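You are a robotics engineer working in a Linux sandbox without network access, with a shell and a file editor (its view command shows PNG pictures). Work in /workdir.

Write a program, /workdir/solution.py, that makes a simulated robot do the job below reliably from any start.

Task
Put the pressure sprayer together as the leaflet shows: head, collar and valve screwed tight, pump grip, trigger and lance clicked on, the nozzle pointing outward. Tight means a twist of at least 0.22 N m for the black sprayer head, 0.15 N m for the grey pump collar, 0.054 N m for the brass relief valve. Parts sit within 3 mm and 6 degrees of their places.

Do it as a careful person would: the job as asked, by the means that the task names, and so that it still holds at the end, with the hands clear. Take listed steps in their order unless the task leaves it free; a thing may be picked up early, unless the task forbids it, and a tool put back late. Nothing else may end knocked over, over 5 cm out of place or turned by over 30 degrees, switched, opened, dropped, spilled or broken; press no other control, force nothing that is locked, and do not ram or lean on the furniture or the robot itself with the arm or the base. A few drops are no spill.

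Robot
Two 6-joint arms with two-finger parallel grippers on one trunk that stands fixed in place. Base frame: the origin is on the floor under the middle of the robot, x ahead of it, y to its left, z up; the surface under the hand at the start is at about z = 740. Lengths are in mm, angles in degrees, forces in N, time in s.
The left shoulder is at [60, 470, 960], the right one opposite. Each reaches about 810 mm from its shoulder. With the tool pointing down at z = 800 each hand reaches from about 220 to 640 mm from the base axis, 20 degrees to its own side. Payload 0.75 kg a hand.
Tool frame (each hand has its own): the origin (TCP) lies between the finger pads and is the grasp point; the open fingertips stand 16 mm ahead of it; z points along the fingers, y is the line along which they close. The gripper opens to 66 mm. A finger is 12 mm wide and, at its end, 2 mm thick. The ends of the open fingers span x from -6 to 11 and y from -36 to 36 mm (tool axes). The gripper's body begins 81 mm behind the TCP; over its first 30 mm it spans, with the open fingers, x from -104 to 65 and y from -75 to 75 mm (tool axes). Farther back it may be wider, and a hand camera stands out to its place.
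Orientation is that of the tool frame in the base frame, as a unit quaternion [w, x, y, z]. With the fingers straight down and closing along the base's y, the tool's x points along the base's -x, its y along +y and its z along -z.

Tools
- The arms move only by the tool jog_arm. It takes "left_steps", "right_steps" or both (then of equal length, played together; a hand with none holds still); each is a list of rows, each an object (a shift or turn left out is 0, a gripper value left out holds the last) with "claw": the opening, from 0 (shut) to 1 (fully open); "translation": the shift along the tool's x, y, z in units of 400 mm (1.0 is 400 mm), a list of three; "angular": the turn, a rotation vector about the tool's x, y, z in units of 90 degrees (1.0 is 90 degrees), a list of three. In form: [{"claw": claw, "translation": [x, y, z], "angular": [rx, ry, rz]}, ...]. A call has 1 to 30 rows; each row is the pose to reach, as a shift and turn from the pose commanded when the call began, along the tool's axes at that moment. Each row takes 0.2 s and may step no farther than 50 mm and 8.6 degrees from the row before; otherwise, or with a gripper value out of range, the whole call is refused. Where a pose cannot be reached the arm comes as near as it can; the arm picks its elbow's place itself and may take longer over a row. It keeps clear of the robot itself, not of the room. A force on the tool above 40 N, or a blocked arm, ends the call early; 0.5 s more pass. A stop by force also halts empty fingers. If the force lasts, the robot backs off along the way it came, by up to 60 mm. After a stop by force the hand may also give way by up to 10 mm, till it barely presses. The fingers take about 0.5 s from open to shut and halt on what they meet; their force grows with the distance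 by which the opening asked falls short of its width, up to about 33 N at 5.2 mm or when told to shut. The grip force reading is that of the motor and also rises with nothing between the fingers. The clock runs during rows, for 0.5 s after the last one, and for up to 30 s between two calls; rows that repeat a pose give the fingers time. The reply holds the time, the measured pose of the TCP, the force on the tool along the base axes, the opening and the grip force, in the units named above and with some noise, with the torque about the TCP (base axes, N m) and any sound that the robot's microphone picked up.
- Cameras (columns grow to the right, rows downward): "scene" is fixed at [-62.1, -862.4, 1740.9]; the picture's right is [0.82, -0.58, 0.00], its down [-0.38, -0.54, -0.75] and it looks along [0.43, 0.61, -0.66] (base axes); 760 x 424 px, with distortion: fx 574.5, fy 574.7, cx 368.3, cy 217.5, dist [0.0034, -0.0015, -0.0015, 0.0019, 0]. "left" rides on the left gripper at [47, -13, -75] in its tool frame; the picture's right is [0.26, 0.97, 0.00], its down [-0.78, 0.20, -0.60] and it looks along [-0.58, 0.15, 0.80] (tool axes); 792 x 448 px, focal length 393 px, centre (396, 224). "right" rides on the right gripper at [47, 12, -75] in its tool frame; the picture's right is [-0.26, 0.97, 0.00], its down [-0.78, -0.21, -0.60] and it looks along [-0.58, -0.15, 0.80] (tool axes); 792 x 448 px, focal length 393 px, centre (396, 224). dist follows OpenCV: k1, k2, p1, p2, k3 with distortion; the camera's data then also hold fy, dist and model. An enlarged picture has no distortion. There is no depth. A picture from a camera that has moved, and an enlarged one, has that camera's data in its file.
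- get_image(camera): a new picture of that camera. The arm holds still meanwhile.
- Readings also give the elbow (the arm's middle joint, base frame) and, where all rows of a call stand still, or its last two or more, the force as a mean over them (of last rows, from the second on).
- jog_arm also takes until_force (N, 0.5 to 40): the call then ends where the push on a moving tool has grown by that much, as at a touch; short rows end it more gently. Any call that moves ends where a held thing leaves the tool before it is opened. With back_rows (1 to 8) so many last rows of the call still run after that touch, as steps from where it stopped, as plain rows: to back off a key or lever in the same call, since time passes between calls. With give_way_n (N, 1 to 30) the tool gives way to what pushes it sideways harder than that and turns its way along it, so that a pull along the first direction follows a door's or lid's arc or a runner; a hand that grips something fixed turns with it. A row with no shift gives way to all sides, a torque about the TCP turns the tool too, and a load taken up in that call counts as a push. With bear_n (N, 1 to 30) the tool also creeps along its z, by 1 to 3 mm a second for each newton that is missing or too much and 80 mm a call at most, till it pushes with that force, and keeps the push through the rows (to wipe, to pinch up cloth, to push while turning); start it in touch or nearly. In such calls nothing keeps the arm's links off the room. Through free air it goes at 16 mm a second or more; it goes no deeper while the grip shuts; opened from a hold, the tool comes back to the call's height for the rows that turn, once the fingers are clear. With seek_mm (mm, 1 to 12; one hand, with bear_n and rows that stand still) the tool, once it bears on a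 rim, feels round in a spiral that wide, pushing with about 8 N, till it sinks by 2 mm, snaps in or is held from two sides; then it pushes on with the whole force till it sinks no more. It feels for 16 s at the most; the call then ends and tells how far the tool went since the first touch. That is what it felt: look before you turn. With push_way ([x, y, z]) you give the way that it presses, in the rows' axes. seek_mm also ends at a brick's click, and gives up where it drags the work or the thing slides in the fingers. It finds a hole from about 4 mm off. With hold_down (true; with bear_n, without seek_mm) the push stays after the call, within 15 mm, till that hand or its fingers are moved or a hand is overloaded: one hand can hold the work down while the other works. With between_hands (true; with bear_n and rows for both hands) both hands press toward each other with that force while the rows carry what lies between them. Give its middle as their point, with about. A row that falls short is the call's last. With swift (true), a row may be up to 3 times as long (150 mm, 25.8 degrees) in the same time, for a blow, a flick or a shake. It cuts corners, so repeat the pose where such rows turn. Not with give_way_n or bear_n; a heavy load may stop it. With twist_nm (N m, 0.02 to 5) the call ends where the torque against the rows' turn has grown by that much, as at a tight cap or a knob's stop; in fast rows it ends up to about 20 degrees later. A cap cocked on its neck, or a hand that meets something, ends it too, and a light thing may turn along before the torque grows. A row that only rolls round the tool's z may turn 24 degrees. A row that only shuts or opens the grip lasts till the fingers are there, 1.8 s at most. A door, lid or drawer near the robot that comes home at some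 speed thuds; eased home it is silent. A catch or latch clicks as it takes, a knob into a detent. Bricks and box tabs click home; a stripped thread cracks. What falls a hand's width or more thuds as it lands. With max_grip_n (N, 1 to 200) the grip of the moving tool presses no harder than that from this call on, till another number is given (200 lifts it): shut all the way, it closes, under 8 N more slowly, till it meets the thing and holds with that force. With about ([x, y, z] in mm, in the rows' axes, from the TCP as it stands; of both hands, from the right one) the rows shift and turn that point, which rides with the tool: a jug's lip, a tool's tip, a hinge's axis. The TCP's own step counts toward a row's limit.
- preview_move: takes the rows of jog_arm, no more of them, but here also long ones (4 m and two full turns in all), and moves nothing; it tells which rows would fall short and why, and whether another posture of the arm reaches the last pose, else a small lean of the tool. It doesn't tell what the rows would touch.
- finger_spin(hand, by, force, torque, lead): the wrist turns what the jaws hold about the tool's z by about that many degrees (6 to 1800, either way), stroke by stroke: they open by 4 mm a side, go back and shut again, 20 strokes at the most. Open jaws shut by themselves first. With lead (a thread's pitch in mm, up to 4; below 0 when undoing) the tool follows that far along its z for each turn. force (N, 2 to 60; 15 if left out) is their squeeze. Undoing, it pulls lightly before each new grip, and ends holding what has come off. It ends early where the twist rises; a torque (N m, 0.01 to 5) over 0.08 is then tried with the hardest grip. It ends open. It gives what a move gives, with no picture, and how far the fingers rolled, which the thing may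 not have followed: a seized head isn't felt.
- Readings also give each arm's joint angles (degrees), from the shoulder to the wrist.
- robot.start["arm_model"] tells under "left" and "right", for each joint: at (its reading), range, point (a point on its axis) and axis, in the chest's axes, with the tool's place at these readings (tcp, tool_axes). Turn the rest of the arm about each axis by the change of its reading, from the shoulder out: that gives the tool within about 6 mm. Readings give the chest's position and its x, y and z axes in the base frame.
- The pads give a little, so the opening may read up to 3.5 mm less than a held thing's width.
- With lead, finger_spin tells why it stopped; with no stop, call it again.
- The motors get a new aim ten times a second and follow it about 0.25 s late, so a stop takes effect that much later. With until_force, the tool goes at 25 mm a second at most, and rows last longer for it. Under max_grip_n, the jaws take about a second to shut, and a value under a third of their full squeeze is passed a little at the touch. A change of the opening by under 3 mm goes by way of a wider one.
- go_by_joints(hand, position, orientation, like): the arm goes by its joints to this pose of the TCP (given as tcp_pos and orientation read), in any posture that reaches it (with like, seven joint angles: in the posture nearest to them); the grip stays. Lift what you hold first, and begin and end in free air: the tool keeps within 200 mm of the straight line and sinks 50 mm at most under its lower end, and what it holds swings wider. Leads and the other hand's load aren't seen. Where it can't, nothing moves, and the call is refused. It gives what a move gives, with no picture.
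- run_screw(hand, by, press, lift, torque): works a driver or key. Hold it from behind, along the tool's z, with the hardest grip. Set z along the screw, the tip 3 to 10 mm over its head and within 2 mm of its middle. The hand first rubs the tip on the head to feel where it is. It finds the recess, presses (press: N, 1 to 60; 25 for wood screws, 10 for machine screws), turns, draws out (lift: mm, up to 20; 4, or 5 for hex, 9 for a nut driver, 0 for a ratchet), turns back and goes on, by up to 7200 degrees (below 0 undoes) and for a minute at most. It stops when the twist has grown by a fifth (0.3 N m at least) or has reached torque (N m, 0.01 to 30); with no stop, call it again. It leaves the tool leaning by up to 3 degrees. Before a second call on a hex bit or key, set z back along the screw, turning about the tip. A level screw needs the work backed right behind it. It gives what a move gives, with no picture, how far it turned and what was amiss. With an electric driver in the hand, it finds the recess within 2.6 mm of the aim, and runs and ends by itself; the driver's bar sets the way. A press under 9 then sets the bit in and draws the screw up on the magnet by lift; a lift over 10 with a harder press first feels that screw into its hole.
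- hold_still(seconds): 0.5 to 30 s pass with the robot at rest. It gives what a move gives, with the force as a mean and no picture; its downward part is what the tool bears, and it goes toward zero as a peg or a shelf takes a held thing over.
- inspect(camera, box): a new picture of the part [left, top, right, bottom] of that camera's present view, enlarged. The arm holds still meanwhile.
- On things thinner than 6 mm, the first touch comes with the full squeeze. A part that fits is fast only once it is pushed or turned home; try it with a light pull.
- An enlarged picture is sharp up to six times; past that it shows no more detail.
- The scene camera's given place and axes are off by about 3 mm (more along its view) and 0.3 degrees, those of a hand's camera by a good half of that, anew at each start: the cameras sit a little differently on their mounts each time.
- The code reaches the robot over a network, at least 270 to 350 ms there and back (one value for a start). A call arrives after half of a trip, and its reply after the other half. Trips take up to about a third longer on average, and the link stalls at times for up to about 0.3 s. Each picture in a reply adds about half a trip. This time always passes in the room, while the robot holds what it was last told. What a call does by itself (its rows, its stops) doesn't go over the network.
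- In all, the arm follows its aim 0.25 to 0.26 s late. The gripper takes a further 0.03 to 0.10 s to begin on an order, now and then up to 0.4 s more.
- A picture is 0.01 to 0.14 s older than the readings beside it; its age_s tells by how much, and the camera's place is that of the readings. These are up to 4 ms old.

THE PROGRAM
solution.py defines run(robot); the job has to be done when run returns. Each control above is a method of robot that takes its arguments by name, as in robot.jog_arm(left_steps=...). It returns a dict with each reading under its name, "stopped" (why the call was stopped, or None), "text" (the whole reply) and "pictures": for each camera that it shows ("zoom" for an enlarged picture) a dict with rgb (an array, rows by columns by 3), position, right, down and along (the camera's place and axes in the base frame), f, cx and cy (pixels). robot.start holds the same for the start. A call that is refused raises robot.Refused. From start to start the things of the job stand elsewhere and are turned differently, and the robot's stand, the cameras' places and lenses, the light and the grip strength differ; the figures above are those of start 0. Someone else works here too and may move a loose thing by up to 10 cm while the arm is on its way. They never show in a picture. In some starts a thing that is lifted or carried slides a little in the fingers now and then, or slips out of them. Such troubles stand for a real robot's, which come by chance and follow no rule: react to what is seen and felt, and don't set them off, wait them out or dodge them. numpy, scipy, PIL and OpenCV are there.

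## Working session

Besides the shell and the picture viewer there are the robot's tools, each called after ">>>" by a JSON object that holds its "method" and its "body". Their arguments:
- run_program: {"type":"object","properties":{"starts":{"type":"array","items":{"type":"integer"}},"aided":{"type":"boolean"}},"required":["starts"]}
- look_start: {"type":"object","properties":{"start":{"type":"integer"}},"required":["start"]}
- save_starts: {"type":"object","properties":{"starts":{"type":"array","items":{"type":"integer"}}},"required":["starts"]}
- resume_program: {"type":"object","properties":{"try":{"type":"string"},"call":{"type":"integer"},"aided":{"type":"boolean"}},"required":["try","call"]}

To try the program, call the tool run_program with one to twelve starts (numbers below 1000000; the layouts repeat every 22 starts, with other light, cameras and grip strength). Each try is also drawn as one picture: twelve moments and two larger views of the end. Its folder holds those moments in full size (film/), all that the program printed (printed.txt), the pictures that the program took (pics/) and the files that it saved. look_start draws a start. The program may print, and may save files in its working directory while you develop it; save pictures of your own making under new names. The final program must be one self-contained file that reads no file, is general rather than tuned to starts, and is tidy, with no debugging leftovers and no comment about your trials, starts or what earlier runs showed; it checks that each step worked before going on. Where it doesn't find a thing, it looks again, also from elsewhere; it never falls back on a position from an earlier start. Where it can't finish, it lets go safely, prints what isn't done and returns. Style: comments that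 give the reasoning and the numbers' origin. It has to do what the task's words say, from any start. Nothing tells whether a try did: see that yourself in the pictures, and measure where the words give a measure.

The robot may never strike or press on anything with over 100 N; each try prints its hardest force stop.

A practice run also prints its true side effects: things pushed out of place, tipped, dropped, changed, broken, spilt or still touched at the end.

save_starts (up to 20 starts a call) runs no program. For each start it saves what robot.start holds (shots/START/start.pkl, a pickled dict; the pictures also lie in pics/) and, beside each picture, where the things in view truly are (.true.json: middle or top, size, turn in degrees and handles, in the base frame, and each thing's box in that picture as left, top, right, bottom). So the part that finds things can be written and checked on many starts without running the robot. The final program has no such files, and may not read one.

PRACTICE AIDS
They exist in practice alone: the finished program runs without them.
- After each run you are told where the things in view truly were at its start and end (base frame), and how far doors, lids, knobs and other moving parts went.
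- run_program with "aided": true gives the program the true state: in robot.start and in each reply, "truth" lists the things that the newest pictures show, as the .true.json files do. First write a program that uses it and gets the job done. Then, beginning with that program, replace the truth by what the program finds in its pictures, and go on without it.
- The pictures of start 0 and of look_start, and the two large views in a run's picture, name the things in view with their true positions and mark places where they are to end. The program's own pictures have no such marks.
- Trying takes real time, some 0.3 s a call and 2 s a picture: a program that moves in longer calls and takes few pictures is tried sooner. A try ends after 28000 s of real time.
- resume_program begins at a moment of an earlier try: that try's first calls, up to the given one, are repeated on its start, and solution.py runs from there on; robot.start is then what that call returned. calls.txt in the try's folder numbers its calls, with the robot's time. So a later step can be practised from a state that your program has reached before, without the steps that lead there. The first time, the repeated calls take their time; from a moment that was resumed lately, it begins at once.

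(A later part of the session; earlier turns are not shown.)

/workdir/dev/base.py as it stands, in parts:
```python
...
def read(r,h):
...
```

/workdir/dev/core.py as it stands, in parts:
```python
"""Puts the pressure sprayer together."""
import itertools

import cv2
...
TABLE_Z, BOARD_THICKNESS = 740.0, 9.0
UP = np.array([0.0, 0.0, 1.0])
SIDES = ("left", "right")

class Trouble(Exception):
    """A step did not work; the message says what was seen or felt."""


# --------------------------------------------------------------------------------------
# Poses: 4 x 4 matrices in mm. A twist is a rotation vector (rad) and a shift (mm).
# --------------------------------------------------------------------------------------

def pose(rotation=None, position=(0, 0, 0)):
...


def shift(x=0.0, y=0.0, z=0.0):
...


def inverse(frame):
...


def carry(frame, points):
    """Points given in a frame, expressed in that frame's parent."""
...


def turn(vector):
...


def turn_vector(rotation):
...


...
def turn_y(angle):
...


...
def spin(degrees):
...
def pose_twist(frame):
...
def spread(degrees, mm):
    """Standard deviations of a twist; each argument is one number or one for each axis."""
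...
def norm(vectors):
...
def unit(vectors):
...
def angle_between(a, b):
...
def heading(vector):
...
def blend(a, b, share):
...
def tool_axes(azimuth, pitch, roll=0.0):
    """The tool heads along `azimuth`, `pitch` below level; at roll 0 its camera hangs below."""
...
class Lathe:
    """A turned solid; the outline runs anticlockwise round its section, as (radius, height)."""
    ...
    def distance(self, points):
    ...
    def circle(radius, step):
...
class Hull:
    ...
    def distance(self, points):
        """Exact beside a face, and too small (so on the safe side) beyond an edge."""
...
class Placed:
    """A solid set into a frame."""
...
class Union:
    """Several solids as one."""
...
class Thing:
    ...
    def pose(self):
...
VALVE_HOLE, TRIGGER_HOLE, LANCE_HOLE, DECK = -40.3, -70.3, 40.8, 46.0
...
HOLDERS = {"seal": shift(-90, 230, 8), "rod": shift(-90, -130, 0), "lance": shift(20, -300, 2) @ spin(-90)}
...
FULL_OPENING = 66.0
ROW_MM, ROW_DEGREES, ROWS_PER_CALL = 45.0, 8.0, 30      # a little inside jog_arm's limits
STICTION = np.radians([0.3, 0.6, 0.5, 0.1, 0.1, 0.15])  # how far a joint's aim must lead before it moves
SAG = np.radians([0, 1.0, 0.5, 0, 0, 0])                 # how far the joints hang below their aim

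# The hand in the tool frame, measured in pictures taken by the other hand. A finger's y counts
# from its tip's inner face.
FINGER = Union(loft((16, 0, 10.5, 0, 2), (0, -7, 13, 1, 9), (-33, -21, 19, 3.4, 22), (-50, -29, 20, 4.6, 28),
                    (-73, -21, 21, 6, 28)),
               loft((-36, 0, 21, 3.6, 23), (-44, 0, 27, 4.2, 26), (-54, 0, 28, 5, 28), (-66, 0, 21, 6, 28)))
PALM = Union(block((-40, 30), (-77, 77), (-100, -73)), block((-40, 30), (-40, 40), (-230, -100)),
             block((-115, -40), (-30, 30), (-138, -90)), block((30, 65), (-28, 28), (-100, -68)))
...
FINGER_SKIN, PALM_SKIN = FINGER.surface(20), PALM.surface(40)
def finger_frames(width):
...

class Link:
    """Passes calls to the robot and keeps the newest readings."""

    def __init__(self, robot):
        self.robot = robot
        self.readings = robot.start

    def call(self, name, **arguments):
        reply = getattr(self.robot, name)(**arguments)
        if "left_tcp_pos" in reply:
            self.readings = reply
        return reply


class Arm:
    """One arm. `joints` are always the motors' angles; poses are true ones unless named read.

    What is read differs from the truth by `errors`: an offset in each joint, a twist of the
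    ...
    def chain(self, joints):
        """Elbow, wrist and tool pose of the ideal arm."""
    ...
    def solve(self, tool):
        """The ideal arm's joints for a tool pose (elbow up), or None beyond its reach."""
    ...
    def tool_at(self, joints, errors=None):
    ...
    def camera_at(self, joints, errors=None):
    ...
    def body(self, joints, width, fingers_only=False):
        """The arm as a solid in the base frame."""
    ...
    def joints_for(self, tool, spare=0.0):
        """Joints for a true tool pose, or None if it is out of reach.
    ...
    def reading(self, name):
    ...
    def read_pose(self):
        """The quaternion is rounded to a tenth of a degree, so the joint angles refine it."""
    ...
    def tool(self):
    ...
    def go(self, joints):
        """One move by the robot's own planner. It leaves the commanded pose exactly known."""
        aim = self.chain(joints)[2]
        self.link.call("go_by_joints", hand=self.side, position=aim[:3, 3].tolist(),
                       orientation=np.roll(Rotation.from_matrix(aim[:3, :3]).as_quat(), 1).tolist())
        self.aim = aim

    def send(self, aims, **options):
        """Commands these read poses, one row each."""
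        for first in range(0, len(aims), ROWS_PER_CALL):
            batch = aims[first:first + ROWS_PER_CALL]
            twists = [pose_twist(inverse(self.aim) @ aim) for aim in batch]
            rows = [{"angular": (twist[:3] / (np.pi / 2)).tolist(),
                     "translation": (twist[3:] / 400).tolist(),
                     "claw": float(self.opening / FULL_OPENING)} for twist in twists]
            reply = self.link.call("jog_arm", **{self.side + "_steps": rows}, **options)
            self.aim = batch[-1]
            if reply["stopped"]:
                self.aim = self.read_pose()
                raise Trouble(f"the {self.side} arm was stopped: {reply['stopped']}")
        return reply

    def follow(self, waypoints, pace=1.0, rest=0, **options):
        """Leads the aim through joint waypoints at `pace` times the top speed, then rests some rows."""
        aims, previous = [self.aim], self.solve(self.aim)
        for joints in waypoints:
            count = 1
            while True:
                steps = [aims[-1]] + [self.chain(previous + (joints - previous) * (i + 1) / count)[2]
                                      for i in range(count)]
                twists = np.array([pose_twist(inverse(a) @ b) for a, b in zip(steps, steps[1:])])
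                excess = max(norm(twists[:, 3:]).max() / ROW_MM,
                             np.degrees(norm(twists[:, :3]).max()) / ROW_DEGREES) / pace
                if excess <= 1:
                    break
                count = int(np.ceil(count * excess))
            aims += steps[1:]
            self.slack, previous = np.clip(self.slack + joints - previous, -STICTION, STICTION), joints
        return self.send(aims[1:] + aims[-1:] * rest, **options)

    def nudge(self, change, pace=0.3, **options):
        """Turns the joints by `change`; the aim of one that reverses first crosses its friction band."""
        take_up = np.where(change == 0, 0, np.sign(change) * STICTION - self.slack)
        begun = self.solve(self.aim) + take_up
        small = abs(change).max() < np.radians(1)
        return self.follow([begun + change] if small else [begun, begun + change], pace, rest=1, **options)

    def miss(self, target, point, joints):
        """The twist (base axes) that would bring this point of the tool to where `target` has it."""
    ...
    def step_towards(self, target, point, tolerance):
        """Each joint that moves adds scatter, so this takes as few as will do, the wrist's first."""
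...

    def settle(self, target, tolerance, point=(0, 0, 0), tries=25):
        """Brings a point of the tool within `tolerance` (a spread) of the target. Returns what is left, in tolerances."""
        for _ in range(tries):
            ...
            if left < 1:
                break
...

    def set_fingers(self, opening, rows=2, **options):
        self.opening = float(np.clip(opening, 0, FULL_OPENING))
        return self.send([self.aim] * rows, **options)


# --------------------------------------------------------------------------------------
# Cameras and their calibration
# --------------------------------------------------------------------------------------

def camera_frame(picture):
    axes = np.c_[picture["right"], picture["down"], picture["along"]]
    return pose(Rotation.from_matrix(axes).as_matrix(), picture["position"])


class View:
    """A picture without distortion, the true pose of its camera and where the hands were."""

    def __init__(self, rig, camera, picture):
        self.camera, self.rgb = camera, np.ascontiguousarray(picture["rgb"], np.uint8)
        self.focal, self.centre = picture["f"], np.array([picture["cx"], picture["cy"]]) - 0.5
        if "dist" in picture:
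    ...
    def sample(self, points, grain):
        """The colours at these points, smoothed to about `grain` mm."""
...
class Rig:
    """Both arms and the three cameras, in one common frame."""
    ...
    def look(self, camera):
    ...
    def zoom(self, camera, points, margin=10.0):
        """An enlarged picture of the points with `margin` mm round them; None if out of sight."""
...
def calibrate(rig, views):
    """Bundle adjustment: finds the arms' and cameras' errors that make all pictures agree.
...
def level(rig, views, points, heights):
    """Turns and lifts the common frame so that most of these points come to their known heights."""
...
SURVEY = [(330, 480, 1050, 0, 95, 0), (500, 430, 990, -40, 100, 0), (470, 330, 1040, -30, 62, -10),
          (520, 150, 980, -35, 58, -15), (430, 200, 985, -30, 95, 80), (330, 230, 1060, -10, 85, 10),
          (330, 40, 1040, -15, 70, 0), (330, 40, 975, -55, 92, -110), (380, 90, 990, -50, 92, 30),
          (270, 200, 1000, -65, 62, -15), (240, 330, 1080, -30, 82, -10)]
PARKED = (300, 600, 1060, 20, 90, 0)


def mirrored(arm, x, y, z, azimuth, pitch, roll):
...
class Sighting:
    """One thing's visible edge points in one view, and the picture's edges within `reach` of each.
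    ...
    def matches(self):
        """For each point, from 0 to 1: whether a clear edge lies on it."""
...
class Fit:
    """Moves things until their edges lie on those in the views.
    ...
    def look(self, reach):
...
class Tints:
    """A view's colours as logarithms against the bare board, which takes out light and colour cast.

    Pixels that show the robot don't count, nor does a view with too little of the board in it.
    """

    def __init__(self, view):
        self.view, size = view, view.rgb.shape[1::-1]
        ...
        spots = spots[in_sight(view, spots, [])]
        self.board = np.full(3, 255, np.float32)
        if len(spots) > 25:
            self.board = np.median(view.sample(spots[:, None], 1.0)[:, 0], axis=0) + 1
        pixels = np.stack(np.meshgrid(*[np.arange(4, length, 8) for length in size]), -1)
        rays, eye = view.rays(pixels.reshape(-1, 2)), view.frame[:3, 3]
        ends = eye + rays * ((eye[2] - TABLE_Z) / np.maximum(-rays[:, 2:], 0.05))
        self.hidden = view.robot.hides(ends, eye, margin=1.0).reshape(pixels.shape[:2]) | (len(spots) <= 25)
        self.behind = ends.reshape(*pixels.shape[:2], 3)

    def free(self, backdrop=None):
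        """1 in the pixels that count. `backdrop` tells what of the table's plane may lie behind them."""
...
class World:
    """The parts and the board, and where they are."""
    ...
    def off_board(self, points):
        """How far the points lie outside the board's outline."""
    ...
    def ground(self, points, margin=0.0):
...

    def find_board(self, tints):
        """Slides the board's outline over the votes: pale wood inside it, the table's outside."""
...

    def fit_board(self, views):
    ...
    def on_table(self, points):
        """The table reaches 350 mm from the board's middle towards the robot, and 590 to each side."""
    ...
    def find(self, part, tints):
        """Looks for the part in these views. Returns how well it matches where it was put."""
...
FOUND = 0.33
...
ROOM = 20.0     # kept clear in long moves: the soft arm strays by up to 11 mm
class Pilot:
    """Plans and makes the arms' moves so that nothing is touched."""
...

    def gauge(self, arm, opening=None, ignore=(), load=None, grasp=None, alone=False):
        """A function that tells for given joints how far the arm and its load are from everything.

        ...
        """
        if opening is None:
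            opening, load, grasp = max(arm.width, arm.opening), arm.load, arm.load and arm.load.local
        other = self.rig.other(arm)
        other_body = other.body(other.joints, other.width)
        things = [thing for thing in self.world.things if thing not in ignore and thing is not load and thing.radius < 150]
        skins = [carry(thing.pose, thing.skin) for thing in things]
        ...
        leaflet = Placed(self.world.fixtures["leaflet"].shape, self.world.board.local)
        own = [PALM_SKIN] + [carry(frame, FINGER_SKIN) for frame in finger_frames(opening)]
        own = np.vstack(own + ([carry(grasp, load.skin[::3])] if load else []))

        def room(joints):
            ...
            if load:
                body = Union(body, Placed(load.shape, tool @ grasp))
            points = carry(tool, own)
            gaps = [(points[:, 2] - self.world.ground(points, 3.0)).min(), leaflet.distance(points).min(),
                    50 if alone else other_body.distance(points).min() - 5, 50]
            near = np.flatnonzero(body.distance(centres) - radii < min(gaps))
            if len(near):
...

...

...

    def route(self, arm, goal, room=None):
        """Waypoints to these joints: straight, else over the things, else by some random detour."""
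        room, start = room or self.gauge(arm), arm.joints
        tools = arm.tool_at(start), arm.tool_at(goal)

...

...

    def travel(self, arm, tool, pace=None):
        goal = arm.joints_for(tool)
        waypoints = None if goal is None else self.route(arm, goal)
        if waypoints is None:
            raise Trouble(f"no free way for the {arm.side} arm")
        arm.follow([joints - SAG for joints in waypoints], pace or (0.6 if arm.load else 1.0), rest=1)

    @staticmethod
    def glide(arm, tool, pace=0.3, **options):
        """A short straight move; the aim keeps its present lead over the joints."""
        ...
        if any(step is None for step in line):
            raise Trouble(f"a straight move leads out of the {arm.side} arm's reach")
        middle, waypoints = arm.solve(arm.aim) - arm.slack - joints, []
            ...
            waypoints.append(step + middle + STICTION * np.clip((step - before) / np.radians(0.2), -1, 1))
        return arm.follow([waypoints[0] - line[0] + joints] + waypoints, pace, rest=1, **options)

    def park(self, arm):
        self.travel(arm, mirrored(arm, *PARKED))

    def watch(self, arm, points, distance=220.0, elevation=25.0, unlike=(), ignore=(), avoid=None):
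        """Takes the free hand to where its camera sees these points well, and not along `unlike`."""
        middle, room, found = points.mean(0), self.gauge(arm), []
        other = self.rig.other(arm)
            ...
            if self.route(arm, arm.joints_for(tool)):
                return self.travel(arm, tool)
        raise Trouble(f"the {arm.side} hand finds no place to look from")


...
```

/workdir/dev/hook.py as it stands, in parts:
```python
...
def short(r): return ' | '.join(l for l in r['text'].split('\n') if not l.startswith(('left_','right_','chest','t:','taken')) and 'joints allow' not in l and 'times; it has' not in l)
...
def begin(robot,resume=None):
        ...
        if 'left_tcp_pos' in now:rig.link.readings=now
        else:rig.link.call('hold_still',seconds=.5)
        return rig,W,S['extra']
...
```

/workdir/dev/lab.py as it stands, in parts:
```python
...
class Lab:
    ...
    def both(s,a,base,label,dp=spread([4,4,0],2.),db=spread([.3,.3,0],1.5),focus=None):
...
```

View /workdir/v/a.png

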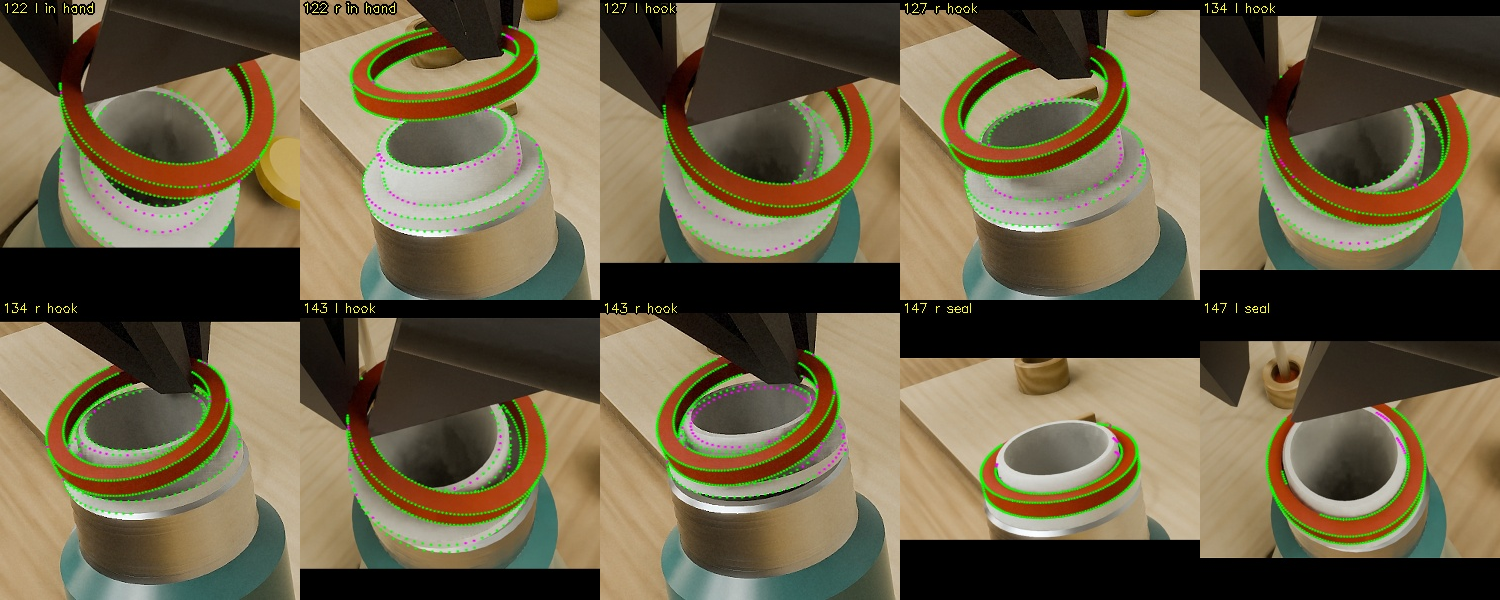

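```bash
cd /workdir && head -2 runs/016_start23/out.txt | cut -c1-400; grep -h "heard" runs/0[23]*/out.txt | sed 's/.*heard/heard/' | sort | uniq -c; cp -r src dev/src_lab && python3 - <<'E'
def sub(f,*pairs):
    s=open(f).read()
    for a,b in pairs:
        assert s.count(a)==1,(f,a,s.count(a))
        s=s.replace(a,b)
    open(f,'w').write(s)
open('/workdir/dev/ed.py','w').write('''def sub(f,*pairs):
    import glob
    f=glob.glob('/workdir/src/%s*'%f)[0] if f[0].isdigit() else f
    s=open(f).read()
    for a,b in pairs:
        assert s.count(a)==1,(f,a,s.count(a))
        s=s.replace(a,b)
    open(f,'w').write(s)
def swap(f,start,end,new):
    """replaces from `start` up to (not including) `end`"""
    import glob
    f=glob.glob('/workdir/src/%s*'%f)[0] if f[0].isdigit() else f
    s=open(f).read();assert s.count(start)==1,(f,start,s.count(start));i=s.index(start);j=s.index(end,i+1) if end else len(s)
    open(f,'w').write(s[:i]+new+s[j:])
''')
E
./py - <<'E'
from ed import *
sub('10',('''class Trouble(Exception):
    """A step did not work; the message says what was seen or felt."""
''','''class Trouble(Exception):
    """A step did not work; the message says what was seen or felt."""


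class NoWay(Trouble):
    """A move was not begun, because it is out of reach or something is in the way."""
'''))
sub('30',('''SAG = np.radians([0, 1.0, 0.5, 0, 0, 0])                 # how far the joints hang below their aim
''','''SAG = np.radians([0, 1.0, 0.5, 0, 0, 0])                # how far the joints hang below their aim
STIFFNESS = np.degrees([750, 4600, 4000, 1300, 650, 500])       # N mm a radian, from torque against lead
PADS = (0.0, 0.0, 10.0)                                 # where the fingers hold, in the tool frame
'''),
('''        self.readings = robot.start

    def call(self, name, **arguments):
        reply = getattr(self.robot, name)(**arguments)
        if "left_tcp_pos" in reply:
            self.readings = reply
''','''        self.readings = robot.start
        self.snaps = 0

    def call(self, name, **arguments):
        try:
            reply = getattr(self.robot, name)(**arguments)
        except self.robot.Refused as refusal:
            raise NoWay(f"{name} was refused: {refusal}") from refusal
        if "left_tcp_pos" in reply:
            self.readings = reply
        self.snaps += any(sound in reply["text"].partition("heard:")[2] for sound in ("snap", "click"))
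'''),
('"""Passes calls to the robot and keeps the newest readings."""','"""Passes calls to the robot, keeps the newest readings and counts the snaps that were heard."""'),
('''position=aim[:3, 3].tolist(),
''','''position=aim[:3, 3].tolist(), like=self.reading("joint angles"),
'''),
('''        self.aim = aim

''','''        self.aim, self.slack = aim, np.zeros(6)

'''))
swap('30','    def send(','    def follow(','''    def send(self, aims, openings=None, **options):
        """Commands these read poses, one row each."""
        rows = list(zip(aims, openings or itertools.repeat(self.opening)))
        for first in range(0, len(rows), ROWS_PER_CALL):
            batch, steps = rows[first:first + ROWS_PER_CALL], []
            for aim, opening in batch:
                twist = pose_twist(inverse(self.aim) @ aim)
                steps.append({"angular": (twist[:3] / (np.pi / 2)).tolist(), "translation": (twist[3:] / 400).tolist(),
                              "claw": float(opening / FULL_OPENING)})
            reply = self.link.call("jog_arm", **{self.side + "_steps": steps}, **options)
            self.aim, self.opening = batch[-1]
            if reply["stopped"]:
                self.aim, self.slack = self.read_pose(), np.zeros(6)
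                raise Trouble(f"the {self.side} arm was {reply['stopped']}")

''')
swap('30','    def set_fingers(',None,'''    def set_fingers(self, opening, rows=2, **options):
        self.opening = float(np.clip(opening, 0, FULL_OPENING))
        self.send([self.aim] * rows, **options)

    def pressing(self, joints, force):
        """The aim at which the arm, held up at these joints, pushes with this force at its pads.

        The force readings are lost in the joints' friction, but the joints are good springs.
        """
        pads = np.array([carry(self.tool_at(joints + step), PADS) for step in 1e-4 * np.eye(7, 6)])
        lead = (pads[:6] - pads[6]) / 1e-4 @ force / STIFFNESS
        return joints - SAG + lead + np.clip(lead, -STICTION, STICTION)

    def relax(self):
        """Takes the aim to where the arm stands, so that it pushes on nothing."""
        self.follow([self.joints - SAG], 0.3)
        self.slack = np.zeros(6)


''')
sub('30',('        return self.send(aims[1:] +','        self.send(aims[1:] +'),
('def follow(self, waypoints, pace=1.0, rest=0, **options)','def follow(self, waypoints, pace=1.0, rest=0)'),('aims[-1:] * rest, **options)','aims[-1:] * rest)'),
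('def nudge(self, change, pace=0.3, **options)','def nudge(self, change)'),
('        return self.follow([begun + change] if small else [begun, begun + change], pace, rest=1, **options)','        self.follow([begun + change] if small else [begun, begun + change], 0.3, rest=1)'))
swap('30','    def settle(','    def set_fingers(','''    def settle(self, target, tolerance, point=PADS, tries=8):
        """Tries to bring a point of the tool within `tolerance` (a spread) of the target.

        The joints stick and slip, so each try lands some 0.9 mm off at random.
        """
        for _ in range(tries):
            left = norm(self.miss(target, point, self.joints) / tolerance)
            if left < 1:
                break
            self.nudge(self.step_towards(target, point, tolerance) * (1.0 if left > 8 else 0.7))

    def sink(self, depth):
        """Lowers the tool by the shoulder alone, which shakes the other joints least."""
        self.nudge(np.eye(6)[1] * depth / norm((self.tool[:3, 3] - self.shoulder)[:2]))

''')
# ---- pilot
sub('60',('''        other_body = other.body(other.joints, other.width)
''','''        other_body, other_hand = other.body(other.joints, other.width), carry(other.tool, hand_skin(other.width))
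'''),
('''        own = [PALM_SKIN] + [carry(frame, FINGER_SKIN) for frame in finger_frames(opening)]
        own = np.vstack(own + ([carry(grasp, load.skin[::3])] if load else []))
''','''        own = np.vstack([hand_skin(opening)] + ([carry(load.local, load.skin[::3])] if load else []))
'''),
('def gauge(self, arm, opening=None, ignore=(), load=None, grasp=None, alone=False)','def gauge(self, arm, opening=None, ignore=(), alone=False)'),
('''        if opening is None:
            opening, load, grasp = max(arm.width, arm.opening), arm.load, arm.load and arm.load.local
''','''        opening = max(arm.width, arm.opening) if opening is None else opening
        load = None if arm.load in ignore else arm.load
'''),
('tool @ grasp))','tool @ load.local))'),
('''leaflet.distance(points).min(),
                    50 if alone else other_body.distance(points).min() - 5, 50]
''','''leaflet.distance(points).min(), 50]
            if not alone:
                gaps += [other_body.distance(points).min() - 5, body.distance(other_hand).min() - 5]
'''),
('''        goal = arm.joints_for(tool)
        waypoints = None if goal is None else self.route(arm, goal)
        if waypoints is None:
            raise Trouble(f"no free way for the {arm.side} arm")
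        arm.follow([joints - SAG for joints in waypoints], pace or (0.6 if arm.load else 1.0), rest=1)
''','''        """A long move. The other arm goes out of the way if it has to."""
        goal, other = arm.joints_for(tool), self.rig.other(arm)
        if goal is None:
            raise NoWay(f"a pose is out of the {arm.side} arm's reach")
        crowded = self.gauge(arm)(goal) < min(self.gauge(arm, alone=True)(goal), ROOM) or self.apart(arm, goal) < 2 * ROOM
        waypoints = None if crowded and ask else self.route(arm, goal)
        if waypoints is None and ask:
            if not other.load:
                self.park(other)
            waypoints = self.route(arm, goal)
        if waypoints is None:
            raise NoWay(f"there is no free way for the {arm.side} arm")
        arm.follow([joints - SAG for joints in waypoints], 0.6 if arm.load else 1.0, rest=1)

    def apart(self, arm, joints):
        """How far the hand would be from the other arm."""
        other = self.rig.other(arm)
        return other.body(other.joints, other.width).distance(carry(arm.tool_at(joints), hand_skin(FULL_OPENING))).min()
'''),
('def travel(self, arm, tool, pace=None)','def travel(self, arm, tool, ask=True)'),
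('def route(self, arm, goal, room=None)','def route(self, arm, goal)'),('room or self.gauge(arm)','self.gauge(arm)'),
('def glide(arm, tool, pace=0.3, **options)','def glide(arm, tool, pace=0.3)'),
('raise Trouble(f"a straight','raise NoWay(f"a straight'),
('        return arm.follow([waypoints[0] - line[0] + joints] + waypoints, pace, rest=1, **options)','        arm.follow([waypoints[0] - line[0] + joints] + waypoints, pace, rest=1)'),
('''        self.travel(arm, mirrored(arm, *PARKED))
''','''        if norm((arm.tool - mirrored(arm, *PARKED))[:3, 3]) > 30:
            self.travel(arm, mirrored(arm, *PARKED), ask=False)

    def back_off(self, arm):
        """Draws the empty hand back along its fingers until it could open freely, or as far as it can."""
        room, target = self.gauge(arm, FULL_OPENING, alone=True), None
        for back in range(10, 101, 10):
            joints = arm.joints_for(arm.tool @ shift(z=-back), -1)
            if joints is None:
                break
            target = arm.tool_at(joints)
            if back >= 35 and room(joints) > 10:
                break
        self.glide(arm, shift(z=30) @ arm.tool if target is None else target)
'''),
('unlike=(), ignore=(), avoid=None):','unlike=(), ignore=()):'),
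('''        middle, room, found = points.mean(0)''','''        arm.opening = FULL_OPENING
        middle, room, found = points.mean(0)'''),
('''                return self.travel(arm, tool)
        raise Trouble(f"the''','''                return self.travel(arm, tool, ask=False)
        raise NoWay(f"the'''))
sub('30',('''class Link:''','''def hand_skin(width):
    return np.vstack([PALM_SKIN] + [carry(frame, FINGER_SKIN) for frame in finger_frames(width)])


class Link:'''))
sub('55',('''    Pixels that show the robot don't count, nor does a view with too little of the board in it.
''','''    Pixels that show the robot don't count. `boards` keeps each camera's newest colour of the board.
'''),('def __init__(self, view):','def __init__(self, view, boards):'),
('''        self.board = np.full(3, 255, np.float32)
        if len(spots) > 25:
            self.board = np.median(view.sample(spots[:, None], 1.0)[:, 0], axis=0) + 1
''','''        if len(spots) > 25:
            boards[view.camera] = np.median(view.sample(spots[:, None], 1.0)[:, 0], axis=0) + 1
        self.board = boards.get(view.camera, np.full(3, 255, np.float32))
'''),('| (len(spots) <= 25)','| (view.camera not in boards)'))
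E
cat > src/65_grasps.py <<'E'
# --------------------------------------------------------------------------------------
# Choosing the hand and the grasp
# --------------------------------------------------------------------------------------

PAD_X = 4.0     # the middle of the pads near the fingertips, along the tool's x


class Hold:
    """A place to take a part: `height` up its axis and `aside` of it, where it is `width` thick.

    `depth` is the pads' spot along the tool's z; `cost` ranks the hold among the part's others.
    """

    def __init__(self, height, width, depth, cost=0.0, aside=0.0, squeeze=200):
        self.height, self.width, self.depth, self.cost = height, width, depth, cost
        self.aside, self.squeeze = aside, squeeze
        self.opening = min(FULL_OPENING, width + 18)

    def grasp(self, azimuth, pitch, roll):
        """The tool's pose in the part's frame. At pitch 90 it comes along the axis, from the top."""
        return shift(z=self.height) @ pose(tool_axes(azimuth, pitch, roll)) @ shift(-PAD_X, self.aside, -self.depth)


# For each part the best pitch and the holds. Long parts go in from high up, where the arm
# reaches only with a flatter hand. The seal is taken lightly by its wall, so that it stays round.
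HOLDS = {
    "flask": (60, [Hold(143, 42.4, 10), Hold(117, 53.8, 6, cost=1)]),
    "strainer": (70, [Hold(86.5, 42, 10)]),
    "seal": (90, [Hold(2.1, 4, depth, cost, aside, squeeze=12) for aside in (19.2, -19.2) for depth, cost in ((13, 0), (15.5, 2))]),
    "head": (75, [Hold(57.5, 33, 11), Hold(36, 52, 7, cost=0.5)]),
    "barrel": (60, [Hold(116.5, 32.2, 10)]),
    "rod": (60, [Hold(133, 8, 7)]),
    "collar": (75, [Hold(11.5, 42.2, 10)]),
    "grip": (75, [Hold(20.5, 38, 8)]),
    "valve": (65, [Hold(18, 15.8, 10)]),
    "trigger": (75, [Hold(16.5, 20.6, 11)]),
    "lance": (70, [Hold(26, 15.6, 8)]),
}


def strain(arm, tool):
    """How awkward a pose is for the arm: near a limit, the stretched elbow or the straight wrist."""
    joints = arm.joints_for(tool, 1.5)
    if joints is None:
        return np.inf
    _, _, elbow, forearm, wrist, roll = np.degrees(joints)
    return (max(0, 42 - elbow) / 15 + 0.4 * (forearm / 90) ** 2 + max(0, 35 - wrist) / 15
            + max(0, wrist - 110) / 10 + (roll / 170) ** 4)


def fits_hand(part, hold, grasp):
    """Whether the hand, on its way in and while it shuts, touches the part with the pads alone."""
    for width, back in ((hold.width + 1, 0), (hold.opening, 0), (hold.opening, 15), (hold.opening, 35)):
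        hand = Union(PALM, *[Placed(FINGER, frame) for frame in finger_frames(width)])
        if Placed(hand, grasp @ shift(z=-back)).distance(part.skin).min() < (3 if width == hold.opening else -0.5):
            return False
    return True


class Plan:
    """Which arm takes a part by which hold and grasp, and how the part arrives turned about its axis."""

    def __init__(self, cost, arm, hold, grasp, yaw):
        self.cost, self.arm, self.hold, self.grasp, self.yaw = cost, arm, hold, grasp, yaw


def plan_grasps(pilot, part, goals, any_yaw=True, pitches=range(90, -1, -10)):
    """The ways to take the part where it is and bring it to each goal, the best first."""
    options, azimuths = [], np.arange(0, 360, 15)
    best_pitch, holds = HOLDS[part.name]
    for hold, pitch, roll in itertools.product(holds, pitches, (0, 180)):
        grasps = [hold.grasp(azimuth, pitch, roll) for azimuth in azimuths]
        # The hand's own camera sees the part's foot only within these angles from the tool's axis.
        foot = inverse(grasps[0])[:3, 3] - pilot.rig.arms["left"].mount[:3, 3]
        blind = not 10 < np.degrees(np.arctan2(-foot[0], foot[2])) < 60
        for arm in pilot.rig.arms.values():
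            picks = [strain(arm, part.pose @ grasp) if (part.pose @ grasp)[2, 2] < -0.25 else np.inf for grasp in grasps]
            if min(picks) == np.inf:
                continue
            places = [max(strain(arm, goal @ grasp) for goal in goals) for grasp in grasps]
            for i, pick in enumerate(picks):
                for j in range(len(grasps)) if any_yaw else [i]:
                    cost = 0.5 * pick + places[j] + hold.cost + abs(pitch - best_pitch) / 40 + roll / 400 + 0.6 * blind
                    if cost < np.inf:
                        options.append((cost, arm, hold, grasps[i], grasps[j], azimuths[j] - azimuths[i]))
    gauges, rooms = {}, {}

    def room(arm, hold, grasp, picking):
        opening, frame = (hold.opening, part.pose) if picking else (hold.width + 8, goals[-1])
        if (arm, opening) not in gauges:
            gauges[arm, opening] = pilot.gauge(arm, opening, [part], alone=True)
        key = arm, picking, id(grasp)
        if key not in rooms:
            rooms[key] = np.inf if fits_hand(part, hold, grasp) else -1
            for back in (0, 20, 45):
                joints = arm.joints_for(frame @ grasp @ shift(z=-back)) if rooms[key] > 0 else None
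                rooms[key] = -1 if joints is None else min(rooms[key], gauges[arm, opening](joints))
        return rooms[key]

    plans = []
    for cost, arm, hold, taken, given, yaw in sorted(options, key=lambda option: option[0]):
        if len(plans) > 3 and cost > plans[3].cost:
            break
        if room(arm, hold, taken, True) > 0.8 and room(arm, hold, given, False) > 0.5:
            cost += 3 / room(arm, hold, taken, True) + 1 / room(arm, hold, given, False)
            rivals = [plan for plan in plans if plan.grasp is taken and plan.arm is arm]
            if all(cost < rival.cost for rival in rivals):
                plans = [plan for plan in plans if plan not in rivals] + [Plan(cost, arm, hold, taken, yaw)]
                plans.sort(key=lambda plan: plan.cost)
    return plans[:4]


E
```

```text
[54 p26 87s] {'left': np.int64(1533), 'right': np.int64(1576), 'scene': np.int64(470)} [('flask', np.float64(0.68)), ('head', np.float64(0.68)), ('seal', np.float64(0.69)), ('rod', np.float64(0.63)), ('lance', np.float64(0.52)), ('barrel', np.float64(0.59)), ('strainer', np.float64(0.58)), ('grip', np.float64(0.59)), ('collar', np.float64(0.62)), ('trigger', np.float64(0.66)), ('valve', np.float64
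[54 p26 87s] PICK flask room 50
      3 heard: snap
```

```bash
cd /workdir && cat > src/70_eyes.py <<'E'
# --------------------------------------------------------------------------------------
# Looking for things and at them
# --------------------------------------------------------------------------------------

SEEN = 0.42     # in enlarged pictures a part matches by 0.45 to 0.9, an empty place by under 0.35


def doubt(thing, tilt, mm, yaw=None):
    """The spread of a thing's pose. The turn of a round thing about its axis can't be seen."""
    return spread([tilt, tilt, 0 if thing.turned else tilt if yaw is None else yaw], np.array(mm))


def ring(frame, radius, heights):
    return carry(frame, np.vstack([Lathe.circle(1, 0.6) * radius + UP * height for height in heights]))


class Eyes:
    """Keeps the world's things where the cameras see them."""

    def __init__(self, rig, world, pilot):
        self.rig, self.world, self.pilot = rig, world, pilot
        self.boards = {}

    def survey(self):
        """Looks over the table with all cameras, calibrates them and finds the board and the parts."""
        rig, world = self.rig, self.world
        for arm in rig.arms.values():
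            arm.follow([arm.joints_for(mirrored(arm, *PARKED))])
            arm.go(arm.joints_for(mirrored(arm, *PARKED)))
        for rise in (0, 15, 30):
            views = [rig.look("scene")] + [rig.zoom("scene", middle, 190) for middle in SCENE_DETAILS]
            for arm in rig.arms.values():
                for stop in [shift(z=rise) @ mirrored(arm, *stop) for stop in SURVEY]:
                    if arm.joints_for(stop) is not None:
                        arm.follow([arm.joints_for(stop)], rest=1)
                        views.append(rig.look(arm.side))
                arm.follow([arm.joints_for(mirrored(arm, *PARKED))])
            views = [view for view in views if view is not None]
            sightings, points = calibrate(rig, views)
            if min(sightings[side] for side in SIDES) > 150:
                break
        else:
            raise Trouble("the cameras show too little to calibrate them")
        tints = [Tints(view, self.boards) for view in views]
        world.find_board(tints)
        points = points[world.on_table(points)]
        level(rig, views, points, world.ground(points))
        world.fit_board(views)
        # Large parts come first: what is found hides no longer as a small part of its colour.
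        for part in sorted(world.parts.values(), key=lambda part: (part.name not in HOLDERS, -part.radius)):
            world.find(part, tints)
        for part in world.parts.values():
            if part.local is None:
                self.seek(part)

    def views(self, arms, points, margin=8.0):
        """Enlarged pictures of the points from those of these hands that see them."""
        views = [self.rig.zoom(arm.side, points, margin) for arm in arms]
        if not any(views):
            raise Trouble("no hand's camera looks that way")
        return [view for view in views if view is not None]

    def fit(self, views, doubts):
        """Fits the things to the views, and returns those that are seen. The others stay where they were."""
        before = {thing: thing.local for thing in doubts}
        quality = Fit(views, doubts, self.world.things).quality
        for thing in doubts:
            if quality[thing] < SEEN:
                thing.local = before[thing]
        return [thing for thing in doubts if quality[thing] >= SEEN]

    def search(self, views, thing, guesses, doubts):
        """Fits the thing from the few guesses whose edges lie closest to the pictures'. True if it is seen."""
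        before, merits, best = thing.local, [], (SEEN, None)
        for thing.local in guesses:
            sightings = [Sighting(view, thing, self.world.things, 12.0) for view in views]
            near = np.concatenate([(s.strengths * np.exp(-s.offsets ** 2 / 8)).max(1, initial=0) for s in sightings])
            merits.append(near.sum() / (len(near) + 10))
        for index in np.argsort(merits)[:-5:-1]:
            thing.local = guesses[index]
            quality = Fit(views, {thing: doubts}, self.world.things).quality[thing]
            if quality > best[0]:
                best = quality, thing.local
        thing.local = before if best[1] is None else best[1]
        return best[1] is not None

    def look_in_hand(self, arm, others=()):
        """Measures how the part sits in the fingers; it may have slid down or swung about the pads."""
        part = arm.load
        views = self.views([arm, *others], carry(part.pose, part.skin), 20)
        if not self.fit(views, {part: doubt(part, 4, 2.5)}):
            pads, down = np.add(PADS, (PAD_X, 0, 0)), -arm.tool[2, :3]
            guesses = [pose(turn_y(np.radians(angle)), pads + slide * down) @ shift(*-pads) @ part.local
                       for angle in range(-72, 73, 6) for slide in (0, 4, 8)]
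            if not self.search(views, part, guesses, doubt(part, 4, 2.0)):
                raise Trouble(f"the {part.name} is not to be seen in the fingers")

    def look_round(self, points, distance, elevation, picture, ignore=()):
        """Two pictures of the points from differing sides, by the nearest hands that are free."""
        arms = sorted((arm for arm in self.rig.arms.values() if not arm.load),
                      key=lambda arm: norm(arm.shoulder - points.mean(0)))
        views = []
        for arm in arms:
            with contextlib.suppress(NoWay):
                while len(views) < 2:
                    unlike = [unit(points.mean(0) - view.frame[:3, 3]) for view in views]
                    self.pilot.watch(arm, points, distance, elevation, unlike, ignore)
                    views += picture(arm)
        return views

    def confirm(self, part):
        """Looks closely at a loose part. True if it is there."""
        points = carry(part.pose, part.skin[::len(part.skin) // 20])
        views = self.look_round(points, 170 + 2 * part.radius, 45, lambda arm: self.views([arm], points, 15), [part])
        return bool(views and self.fit(views, {part: doubt(part, 4, 2.5)}))

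    def seek(self, part, near=None):
        """Finds a loose part anew: first round a point, then all over the table."""
        part.local = part.arm = None
        board = self.world.board.local
        areas = [carry(board, (x, y, 0)) for y in (-420, -140, 140, 420) for x in (-230, 20)]
        if near is not None:
            areas = [np.r_[near[:2], TABLE_Z]] + sorted(areas, key=lambda area: norm(area - near))
        tints = []
        for area in areas:
            views = self.look_round(ring(shift(*area), 70, [15]), 300, 55, lambda arm: [self.rig.look(arm.side)])
            views.append(self.rig.zoom("scene", area, 190))
            tints += [Tints(view, self.boards) for view in views if view is not None]
            if self.world.find(part, tints) > FOUND and self.confirm(part):
                return
            part.local = None
        raise Lost(f"the {part.name} is nowhere to be seen on the table")


E
cat > src/75_hands.py <<'E'
# --------------------------------------------------------------------------------------
# Taking parts and putting them down
# --------------------------------------------------------------------------------------

class Hands:
    """Takes loose parts, however they lie, and lets go of them again."""

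    def __init__(self, rig, world, pilot, eyes):
        self.rig, self.world, self.pilot, self.eyes = rig, world, pilot, eyes

    def take(self, part, goals, any_yaw=True):
        """Grasps the part so that it can be brought to the goals, and returns the plan."""
        for _ in range(5):
            plans = plan_grasps(self.pilot, part, goals, any_yaw)
            if not plans:
                self.turn_over(part, goals, any_yaw)
            elif plan := self.grasp(part, plans):
                return plan
        raise Trouble(f"the {part.name} could not be taken")

    def grasp(self, part, plans):
        """Follows the first plan that has a free way. If the part has moved, finds it and returns None."""
        for plan in plans:
            with contextlib.suppress(NoWay):
                plan.arm.opening = plan.hold.opening
                self.pilot.travel(plan.arm, part.pose @ plan.grasp @ shift(z=-45))
                break
        else:
            raise Trouble(f"there is no free way to the {part.name}")
        arm, hold, expected = plan.arm, plan.hold, part.centre
        # Someone may move the part while the hand is on its way, so it is looked at twice more.
        for back, tolerance in ((20, spread(2, 2.5)), (0, spread(1.5, 1.3))):
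            views = self.eyes.views([arm], carry(part.pose, part.skin))
            across = np.hypot(0.7, 1.5 * norm(part.pose[:2, :3].T))     # it rests, so its height is known best
            if not self.eyes.fit(views, {part: doubt(part, 1, across, 2)}) or norm(part.centre - expected) > 8:
                self.pilot.back_off(arm)
                self.eyes.seek(part, expected)
                return None
            target = part.pose @ plan.grasp @ shift(z=-back)
            self.pilot.glide(arm, target)
            arm.settle(target, tolerance)
        arm.set_fingers(hold.width + 5)
        arm.set_fingers(0, rows=3, max_grip_n=hold.squeeze)
        # The pads give, so the opening reads up to 3.5 mm less than the width.
        if not max(1.0, hold.width - 4.5) < arm.width < hold.width + 2.5:
            raise Trouble(f"the fingers shut to {arm.width:.0f} mm on the {part.name}, not to {hold.width:.0f}")
        part.local, part.arm, arm.load = inverse(arm.tool) @ part.pose, arm, part
        return plan

    def lift(self, arm):
        """High enough to clear the board's cups."""
        rises = [rise for rise in (45, 35, 25) if arm.joints_for(shift(z=rise) @ arm.tool, -1) is not None]
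        self.pilot.glide(arm, shift(z=rises[0]) @ arm.tool if rises else arm.tool @ shift(z=-40))

    def release(self, arm):
        part = arm.load
        arm.relax()
        part.local, part.arm, arm.load = part.pose, None, None
        self.open(arm, arm.width + 9)
        self.pilot.back_off(arm)

    @staticmethod
    def open(arm, opening):
        arm.set_fingers(opening, rows=3, max_grip_n=200)

    def free_spots(self, part, wish):
        """Level places with room for the part and a hand, the nearest to `wish` first."""
        spots = carry(self.world.board.local, list(itertools.product(range(-250, 61, 30), range(-360, 361, 30), [0])))
        spots[:, 2] = self.world.ground(spots)
        clear = self.world.clearance(spots, [part]) - part.radius
        usable = (abs(self.world.off_board(spots)) > 0.7 * part.radius + 10) & (clear > 10)
        cost = norm(spots - wish) + 8 * np.maximum(0, 60 - clear)
        return spots[usable][np.argsort(cost[usable])]

    def put(self, arm, place):
        """Sets the held part down in this pose."""
        part = arm.load
        self.pilot.travel(arm, shift(z=30) @ place @ inverse(part.local))
        self.eyes.look_in_hand(arm)
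        for rise in (8, -1):
            self.pilot.glide(arm, shift(z=rise) @ place @ inverse(part.local))
            arm.settle(shift(z=rise) @ place @ inverse(part.local), spread(2, np.array([4, 4, 2])), tries=3)
        self.release(arm)
        part.local = place

    def put_aside(self, arm):
        """Sets the held part down wherever this grasp lets it rest."""
        part = arm.load
        room = self.pilot.gauge(arm, arm.width + 9, [part], alone=True)
        rests = [rest for rest in part.rests() if abs(rest[2, 2]) < 0.99 or not part.turned]
        rests += [spin(yaw) for yaw in range(0, 360, 15) if part.turned]
        if part.turned:
            rests = [rest @ spin(yaw) for rest in rests for yaw in range(0, 360, 30 if rest[2, 2] < 0.99 else 360)]
        for spot in self.free_spots(part, part.centre)[:40:4]:
            places = [shift(*spot) @ rest for rest in rests]
            costs = [strain(arm, place @ inverse(part.local)) + strain(arm, shift(z=30) @ place @ inverse(part.local))
                     - 3 * place[2, 2] for place in places]
            for index in np.argsort(costs):
                if costs[index] < np.inf and room(arm.joints_for(places[index] @ inverse(part.local))) > 0:
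                    return self.put(arm, places[index])
        raise Trouble(f"there is no place to put the {part.name} down")

    def turn_over(self, part, goals, any_yaw):
        """No single grasp will do, so the part is first laid down where and how the next one will."""
        now, middle = part.local, carry(self.world.board.local, (-110, 0, 0))
        for wish in ((part.centre + middle) / 2, middle):
            spot, found = self.free_spots(part, wish)[0], []
            for rest in [rest for rest in part.rests() if rest[2, 2] > -0.5]:
                place = shift(*spot) @ rest
                if round(heading(rest[:3, 0])) % 45 == 0:
                    first = plan_grasps(self.pilot, part, [shift(z=30) @ place, place], part.turned, range(80, -61, -20))
                    part.local = place
                    second = first and plan_grasps(self.pilot, part, goals, any_yaw)
                    part.local = now
                    if second:
                        found.append((first[0].cost + second[0].cost, first, place))
            if found:
                _, plans, place = min(found, key=lambda way: way[0])
                if plan := self.grasp(part, plans):
                    self.lift(plan.arm)
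                    self.put(plan.arm, place @ spin(plan.yaw))
                return
        raise Trouble(f"no grasp reaches the {part.name} where it lies")


E
cat > src/80_sprayer.py <<'E'
# --------------------------------------------------------------------------------------
# The sprayer as it grows
# --------------------------------------------------------------------------------------

class Step:
    """How a part goes on. Heights are those of the part's foot above the flask's, read from pictures.

    seat: its height when home; `aside` of the flask's axis, along the head's x.
    mouths: the heights at which it has to find its way into or over another part, and that part.
    rest: how far above its seat it is let go. There a screw rests on its thread, and a tube slides home.
    play: how closely it is centred over a mouth.
    """

    def __init__(self, seat, mouths, rest=0.0, aside=0.0, play=0.6, clicks=False):
        self.seat, self.mouths, self.rest, self.aside = seat, mouths, rest, aside
        self.play, self.clicks = play, clicks


STEPS = {
    "strainer": Step(65, [(150, "flask")], rest=4, play=0.9),
    "seal": Step(153, [(161, "strainer")], rest=7),
    "head": Step(136, [(157.2, "seal"), (150, "flask")], rest=10, play=0.7),
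    "barrel": Step(83, [(198, "head")], rest=5, play=1.0),
    "rod": Step(87, [(201, "barrel")], rest=4, play=0.9),
    "collar": Step(188.3, [(215, "rod"), (201, "head")], rest=8.2, play=0.7),
    "grip": Step(214.3, [(229, "rod")], clicks=True),
    "valve": Step(173.15, [(182, "head")], rest=4, aside=VALVE_HOLE),
    "trigger": Step(173, [(182, "head")], aside=TRIGGER_HOLE, clicks=True),
    "lance": Step(167.8, [(182, "head")], aside=LANCE_HOLE, clicks=True),
}


class Sprayer:
    """The flask and the parts that are home on it. It stands free, so it is measured again and again."""

    def __init__(self, world, eyes):
        self.eyes, self.parts = eyes, world.parts
        self.flask, self.head = world.parts["flask"], world.parts["head"]
        self.fitted = []

    @property
    def anchor(self):
        """The part by which the whole is located."""
        return self.head if self.head in self.fitted else self.flask

    def frame(self, part=None):
        """The upright frame at the flask's foot, as this part shows it; x points to the lance."""
        part = part or self.anchor
        top = carry(part.pose, UP * part.skin[:, 2].max())
        foot = part.pose[2, 3] - (STEPS[part.name].seat if part.name in STEPS else 0)
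        return shift(*top[:2], foot) @ spin(heading(self.head.pose[:3, 0]) if self.head in self.fitted else 0)

    def place(self, part, height, by=None):
        """The pose of the part at this height over its seat's axis."""
        return self.frame(by) @ shift(STEPS[part.name].aside, 0, height)

    def offset(self, part):
        """The part's pose in the frame of its seat."""
        return inverse(self.place(part, STEPS[part.name].seat)) @ part.pose

    def align(self):
        """Takes all fitted parts along to where the anchor was seen."""
        frame = self.frame()
        self.flask.local = frame
        for part in self.fitted:
            part.local = frame @ shift(STEPS[part.name].aside, 0, STEPS[part.name].seat)

    def add(self, part):
        self.fitted.append(part)
        self.align()

    def outline(self):
        """Points round the sprayer's upper half, whichever way its handle points."""
        return ring(self.frame(), 88 if self.head.arm is None and self.holds(self.head) else 45, [90, 215])

    def holds(self, part):
        """Whether the part has found its way in."""
        step, offset = STEPS[part.name], self.offset(part)
        return norm(offset[:2, 3]) < 5 and -3 < offset[2, 3] < step.mouths[-1][0] - step.seat - 1.2 and offset[2, 2] > 0.98

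    def locate(self, arms):
        """Measures the sprayer from these hands. It may have been turned on the table, or moved."""
        views, anchor = self.eyes.views(arms, self.outline()), self.anchor
        if not (self.eyes.fit(views, {anchor: doubt(anchor, 0, [3, 3, 1], 3)}) and self.find_heading(views)):
            if not self.eyes.fit(views, {self.flask: doubt(self.flask, 0, [12, 12, 1])}):
                self.seek()
                raise Trouble("the sprayer is not where it stood")
            self.follow_flask()
            if not self.find_heading(views):
                raise Trouble("the sprayer's head is not to be seen on the flask")
        self.align()
        return views

    def follow_flask(self):
        if self.head in self.fitted:
            self.head.local = self.place(self.head, STEPS["head"].seat, self.flask)

    def find_heading(self, views):
        """Most of the head looks the same all round, so its handle alone has to match too."""
        head = self.head
        if head not in self.fitted:
            return True
        sightings = [Sighting(view, head, self.eyes.world.things, 1.2) for view in views]
        arms = np.concatenate([s.matches()[norm((s.points - head.pose[:3, 3])[:, :2]) > 30] for s in sightings])
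        return arms.sum() / (len(arms) + 5) > 0.3 or self.search_heading(views)

    def search_heading(self, views):
        guesses = [self.head.local @ spin(yaw) for yaw in range(0, 360, 6)]
        return self.eyes.search(views, self.head, guesses, doubt(self.head, 0, [2, 2, 1.5], 3))

    def seek(self):
        """Finds the flask anew, and what is on it."""
        near, fitted, self.fitted = self.flask.centre, self.fitted, []
        for part in fitted:
            part.local = None
        self.eyes.seek(self.flask, near)
        if fitted and self.flask.pose[2, 2] < 0.95:
            raise Lost("the sprayer lies on its side")
        self.fitted, self.head.local = fitted, self.flask.local if self.head in fitted else self.head.local
        self.follow_flask()
        self.align()

    def look_at(self, part, arms):
        """Measures a part that was let go on the sprayer. True if it is seen to have found its way in."""
        step, yaw = STEPS[part.name], spin(heading(self.offset(part)[:3, 0]))
        low, high = (self.place(part, height) @ yaw for height in (step.seat, step.seat + step.rest))
        points = np.vstack([carry(frame, part.skin) for frame in (low, high)])
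        views = self.eyes.views(arms, points[points[:, 2] > self.frame()[2, 3] + step.mouths[-1][0] - 15], 22)
        guesses = [self.place(part, height) @ yaw for height in np.arange(step.seat, min(step.mouths[0][0], step.seat + 30) + 1, 1.5)]
        if not self.eyes.search(views, part, guesses + [part.local], doubt(part, 2, 1.5)):
            return False
        anchor = self.anchor
        self.eyes.fit(views, {part: doubt(part, 1, 0.7), anchor: doubt(anchor, 0, [1.5, 1.5, 1], 1.5)})
        self.align()
        return self.holds(part)


E
cat > src/85_screwing.py <<'E'
# --------------------------------------------------------------------------------------
# Screwing
# --------------------------------------------------------------------------------------

class Thread:
    """A screwed part's lead (mm a turn) and the twist that the task asks for (N m), and how it is turned.

    The hand comes from above, presses with `press` N and rolls by `span` degrees. The pressed
    flask holds about 0.03 N m for each newton and then turns on the table; that makes a clutch,
    set to some twice the twist asked, which keeps the thread from stripping.
    """

    def __init__(self, lead, twist, hold, press, span, lean=0.0):
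        self.lead, self.twist, self.hold, self.press, self.span, self.lean = lead, twist, hold, press, span, lean


# The valve stands 21 mm from the pump grip: there the hand leans away, and its strokes are short.
THREADS = {
    "head": Thread(4.0, 0.22, Hold(37, 52, 8), press=14, span=330),
    "collar": Thread(3.0, 0.15, Hold(11, 42.4, 9), press=11, span=330),
    "valve": Thread(1.25, 0.054, Hold(19.5, 15.8, 10), press=5, span=40, lean=11),
}
ROLL_LIMIT = 168.0      # the wrist rolls 180 degrees each way
HEADING = 20.0          # with the handle towards the robot, both hands reach all three holes


def push(sprayer, part, force):
    """A downward force on the part that points into the flask's foot, and so doesn't tip it."""
    step = STEPS[part.name]
    return force * (sprayer.frame()[:3, :3] @ [-0.6 * step.aside / step.seat, 0, -1])


class Screwer:
    """Screws one part down from where it rests on its thread; the other hand watches."""

    def __init__(self, job, part):
        self.pilot, self.eyes, self.sprayer = job.pilot, job.eyes, job.sprayer
        self.part, self.thread = part, THREADS[part.name]
        self.opening = min(FULL_OPENING, self.thread.hold.width * 1.2 + 4.5)
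        ways = itertools.product(job.rig.arms.values(), (0, 180))
        self.arm, self.side = min(ways, key=lambda way: strain(way[0], self.grip_pose(way[1])))
        self.watcher = job.rig.other(self.arm)

    def grip_pose(self, roll, back=0.0):
        """The tool round the part, with the wrist's axis through it. At roll 0 the fingers shut across the handle."""
        hold, part = self.thread.hold, self.part
        towards = heading(self.sprayer.head.pose[:3, 0])
        return (shift(*carry(part.pose, UP * hold.height)) @ pose(tool_axes(towards, 90 - self.thread.lean, roll))
                @ shift(z=-hold.depth - back))

    def first_roll(self):
        """The roll at which a stroke begins, and how far the wrist can turn from there."""
        if self.thread.lean:
            return self.side - self.thread.span / 2, self.thread.span
        wrist = np.degrees(self.arm.solve(self.grip_pose(0))[5] - self.arm.errors[5])
        roll = -ROLL_LIMIT - wrist
        if not self.part.turned:
            roll += max(0, (-roll + 15) % 180 - 30)     # within 15 degrees of square to the handle
        return roll, min(self.thread.span, ROLL_LIMIT - wrist - roll)

    def rolling(self, aim, angle):
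        count = int(abs(angle) / ROW_DEGREES) + 1
        return [aim @ spin(angle * (i + 1) / count) for i in range(count)]

    def take_place(self):
        """Brings the open fingers round the part, wound back. Returns how far they can turn."""
        arm, (roll, span) = self.arm, self.first_roll()
        target = self.grip_pose(roll)
        joints = arm.joints_for(target, -1)
        if joints is None:
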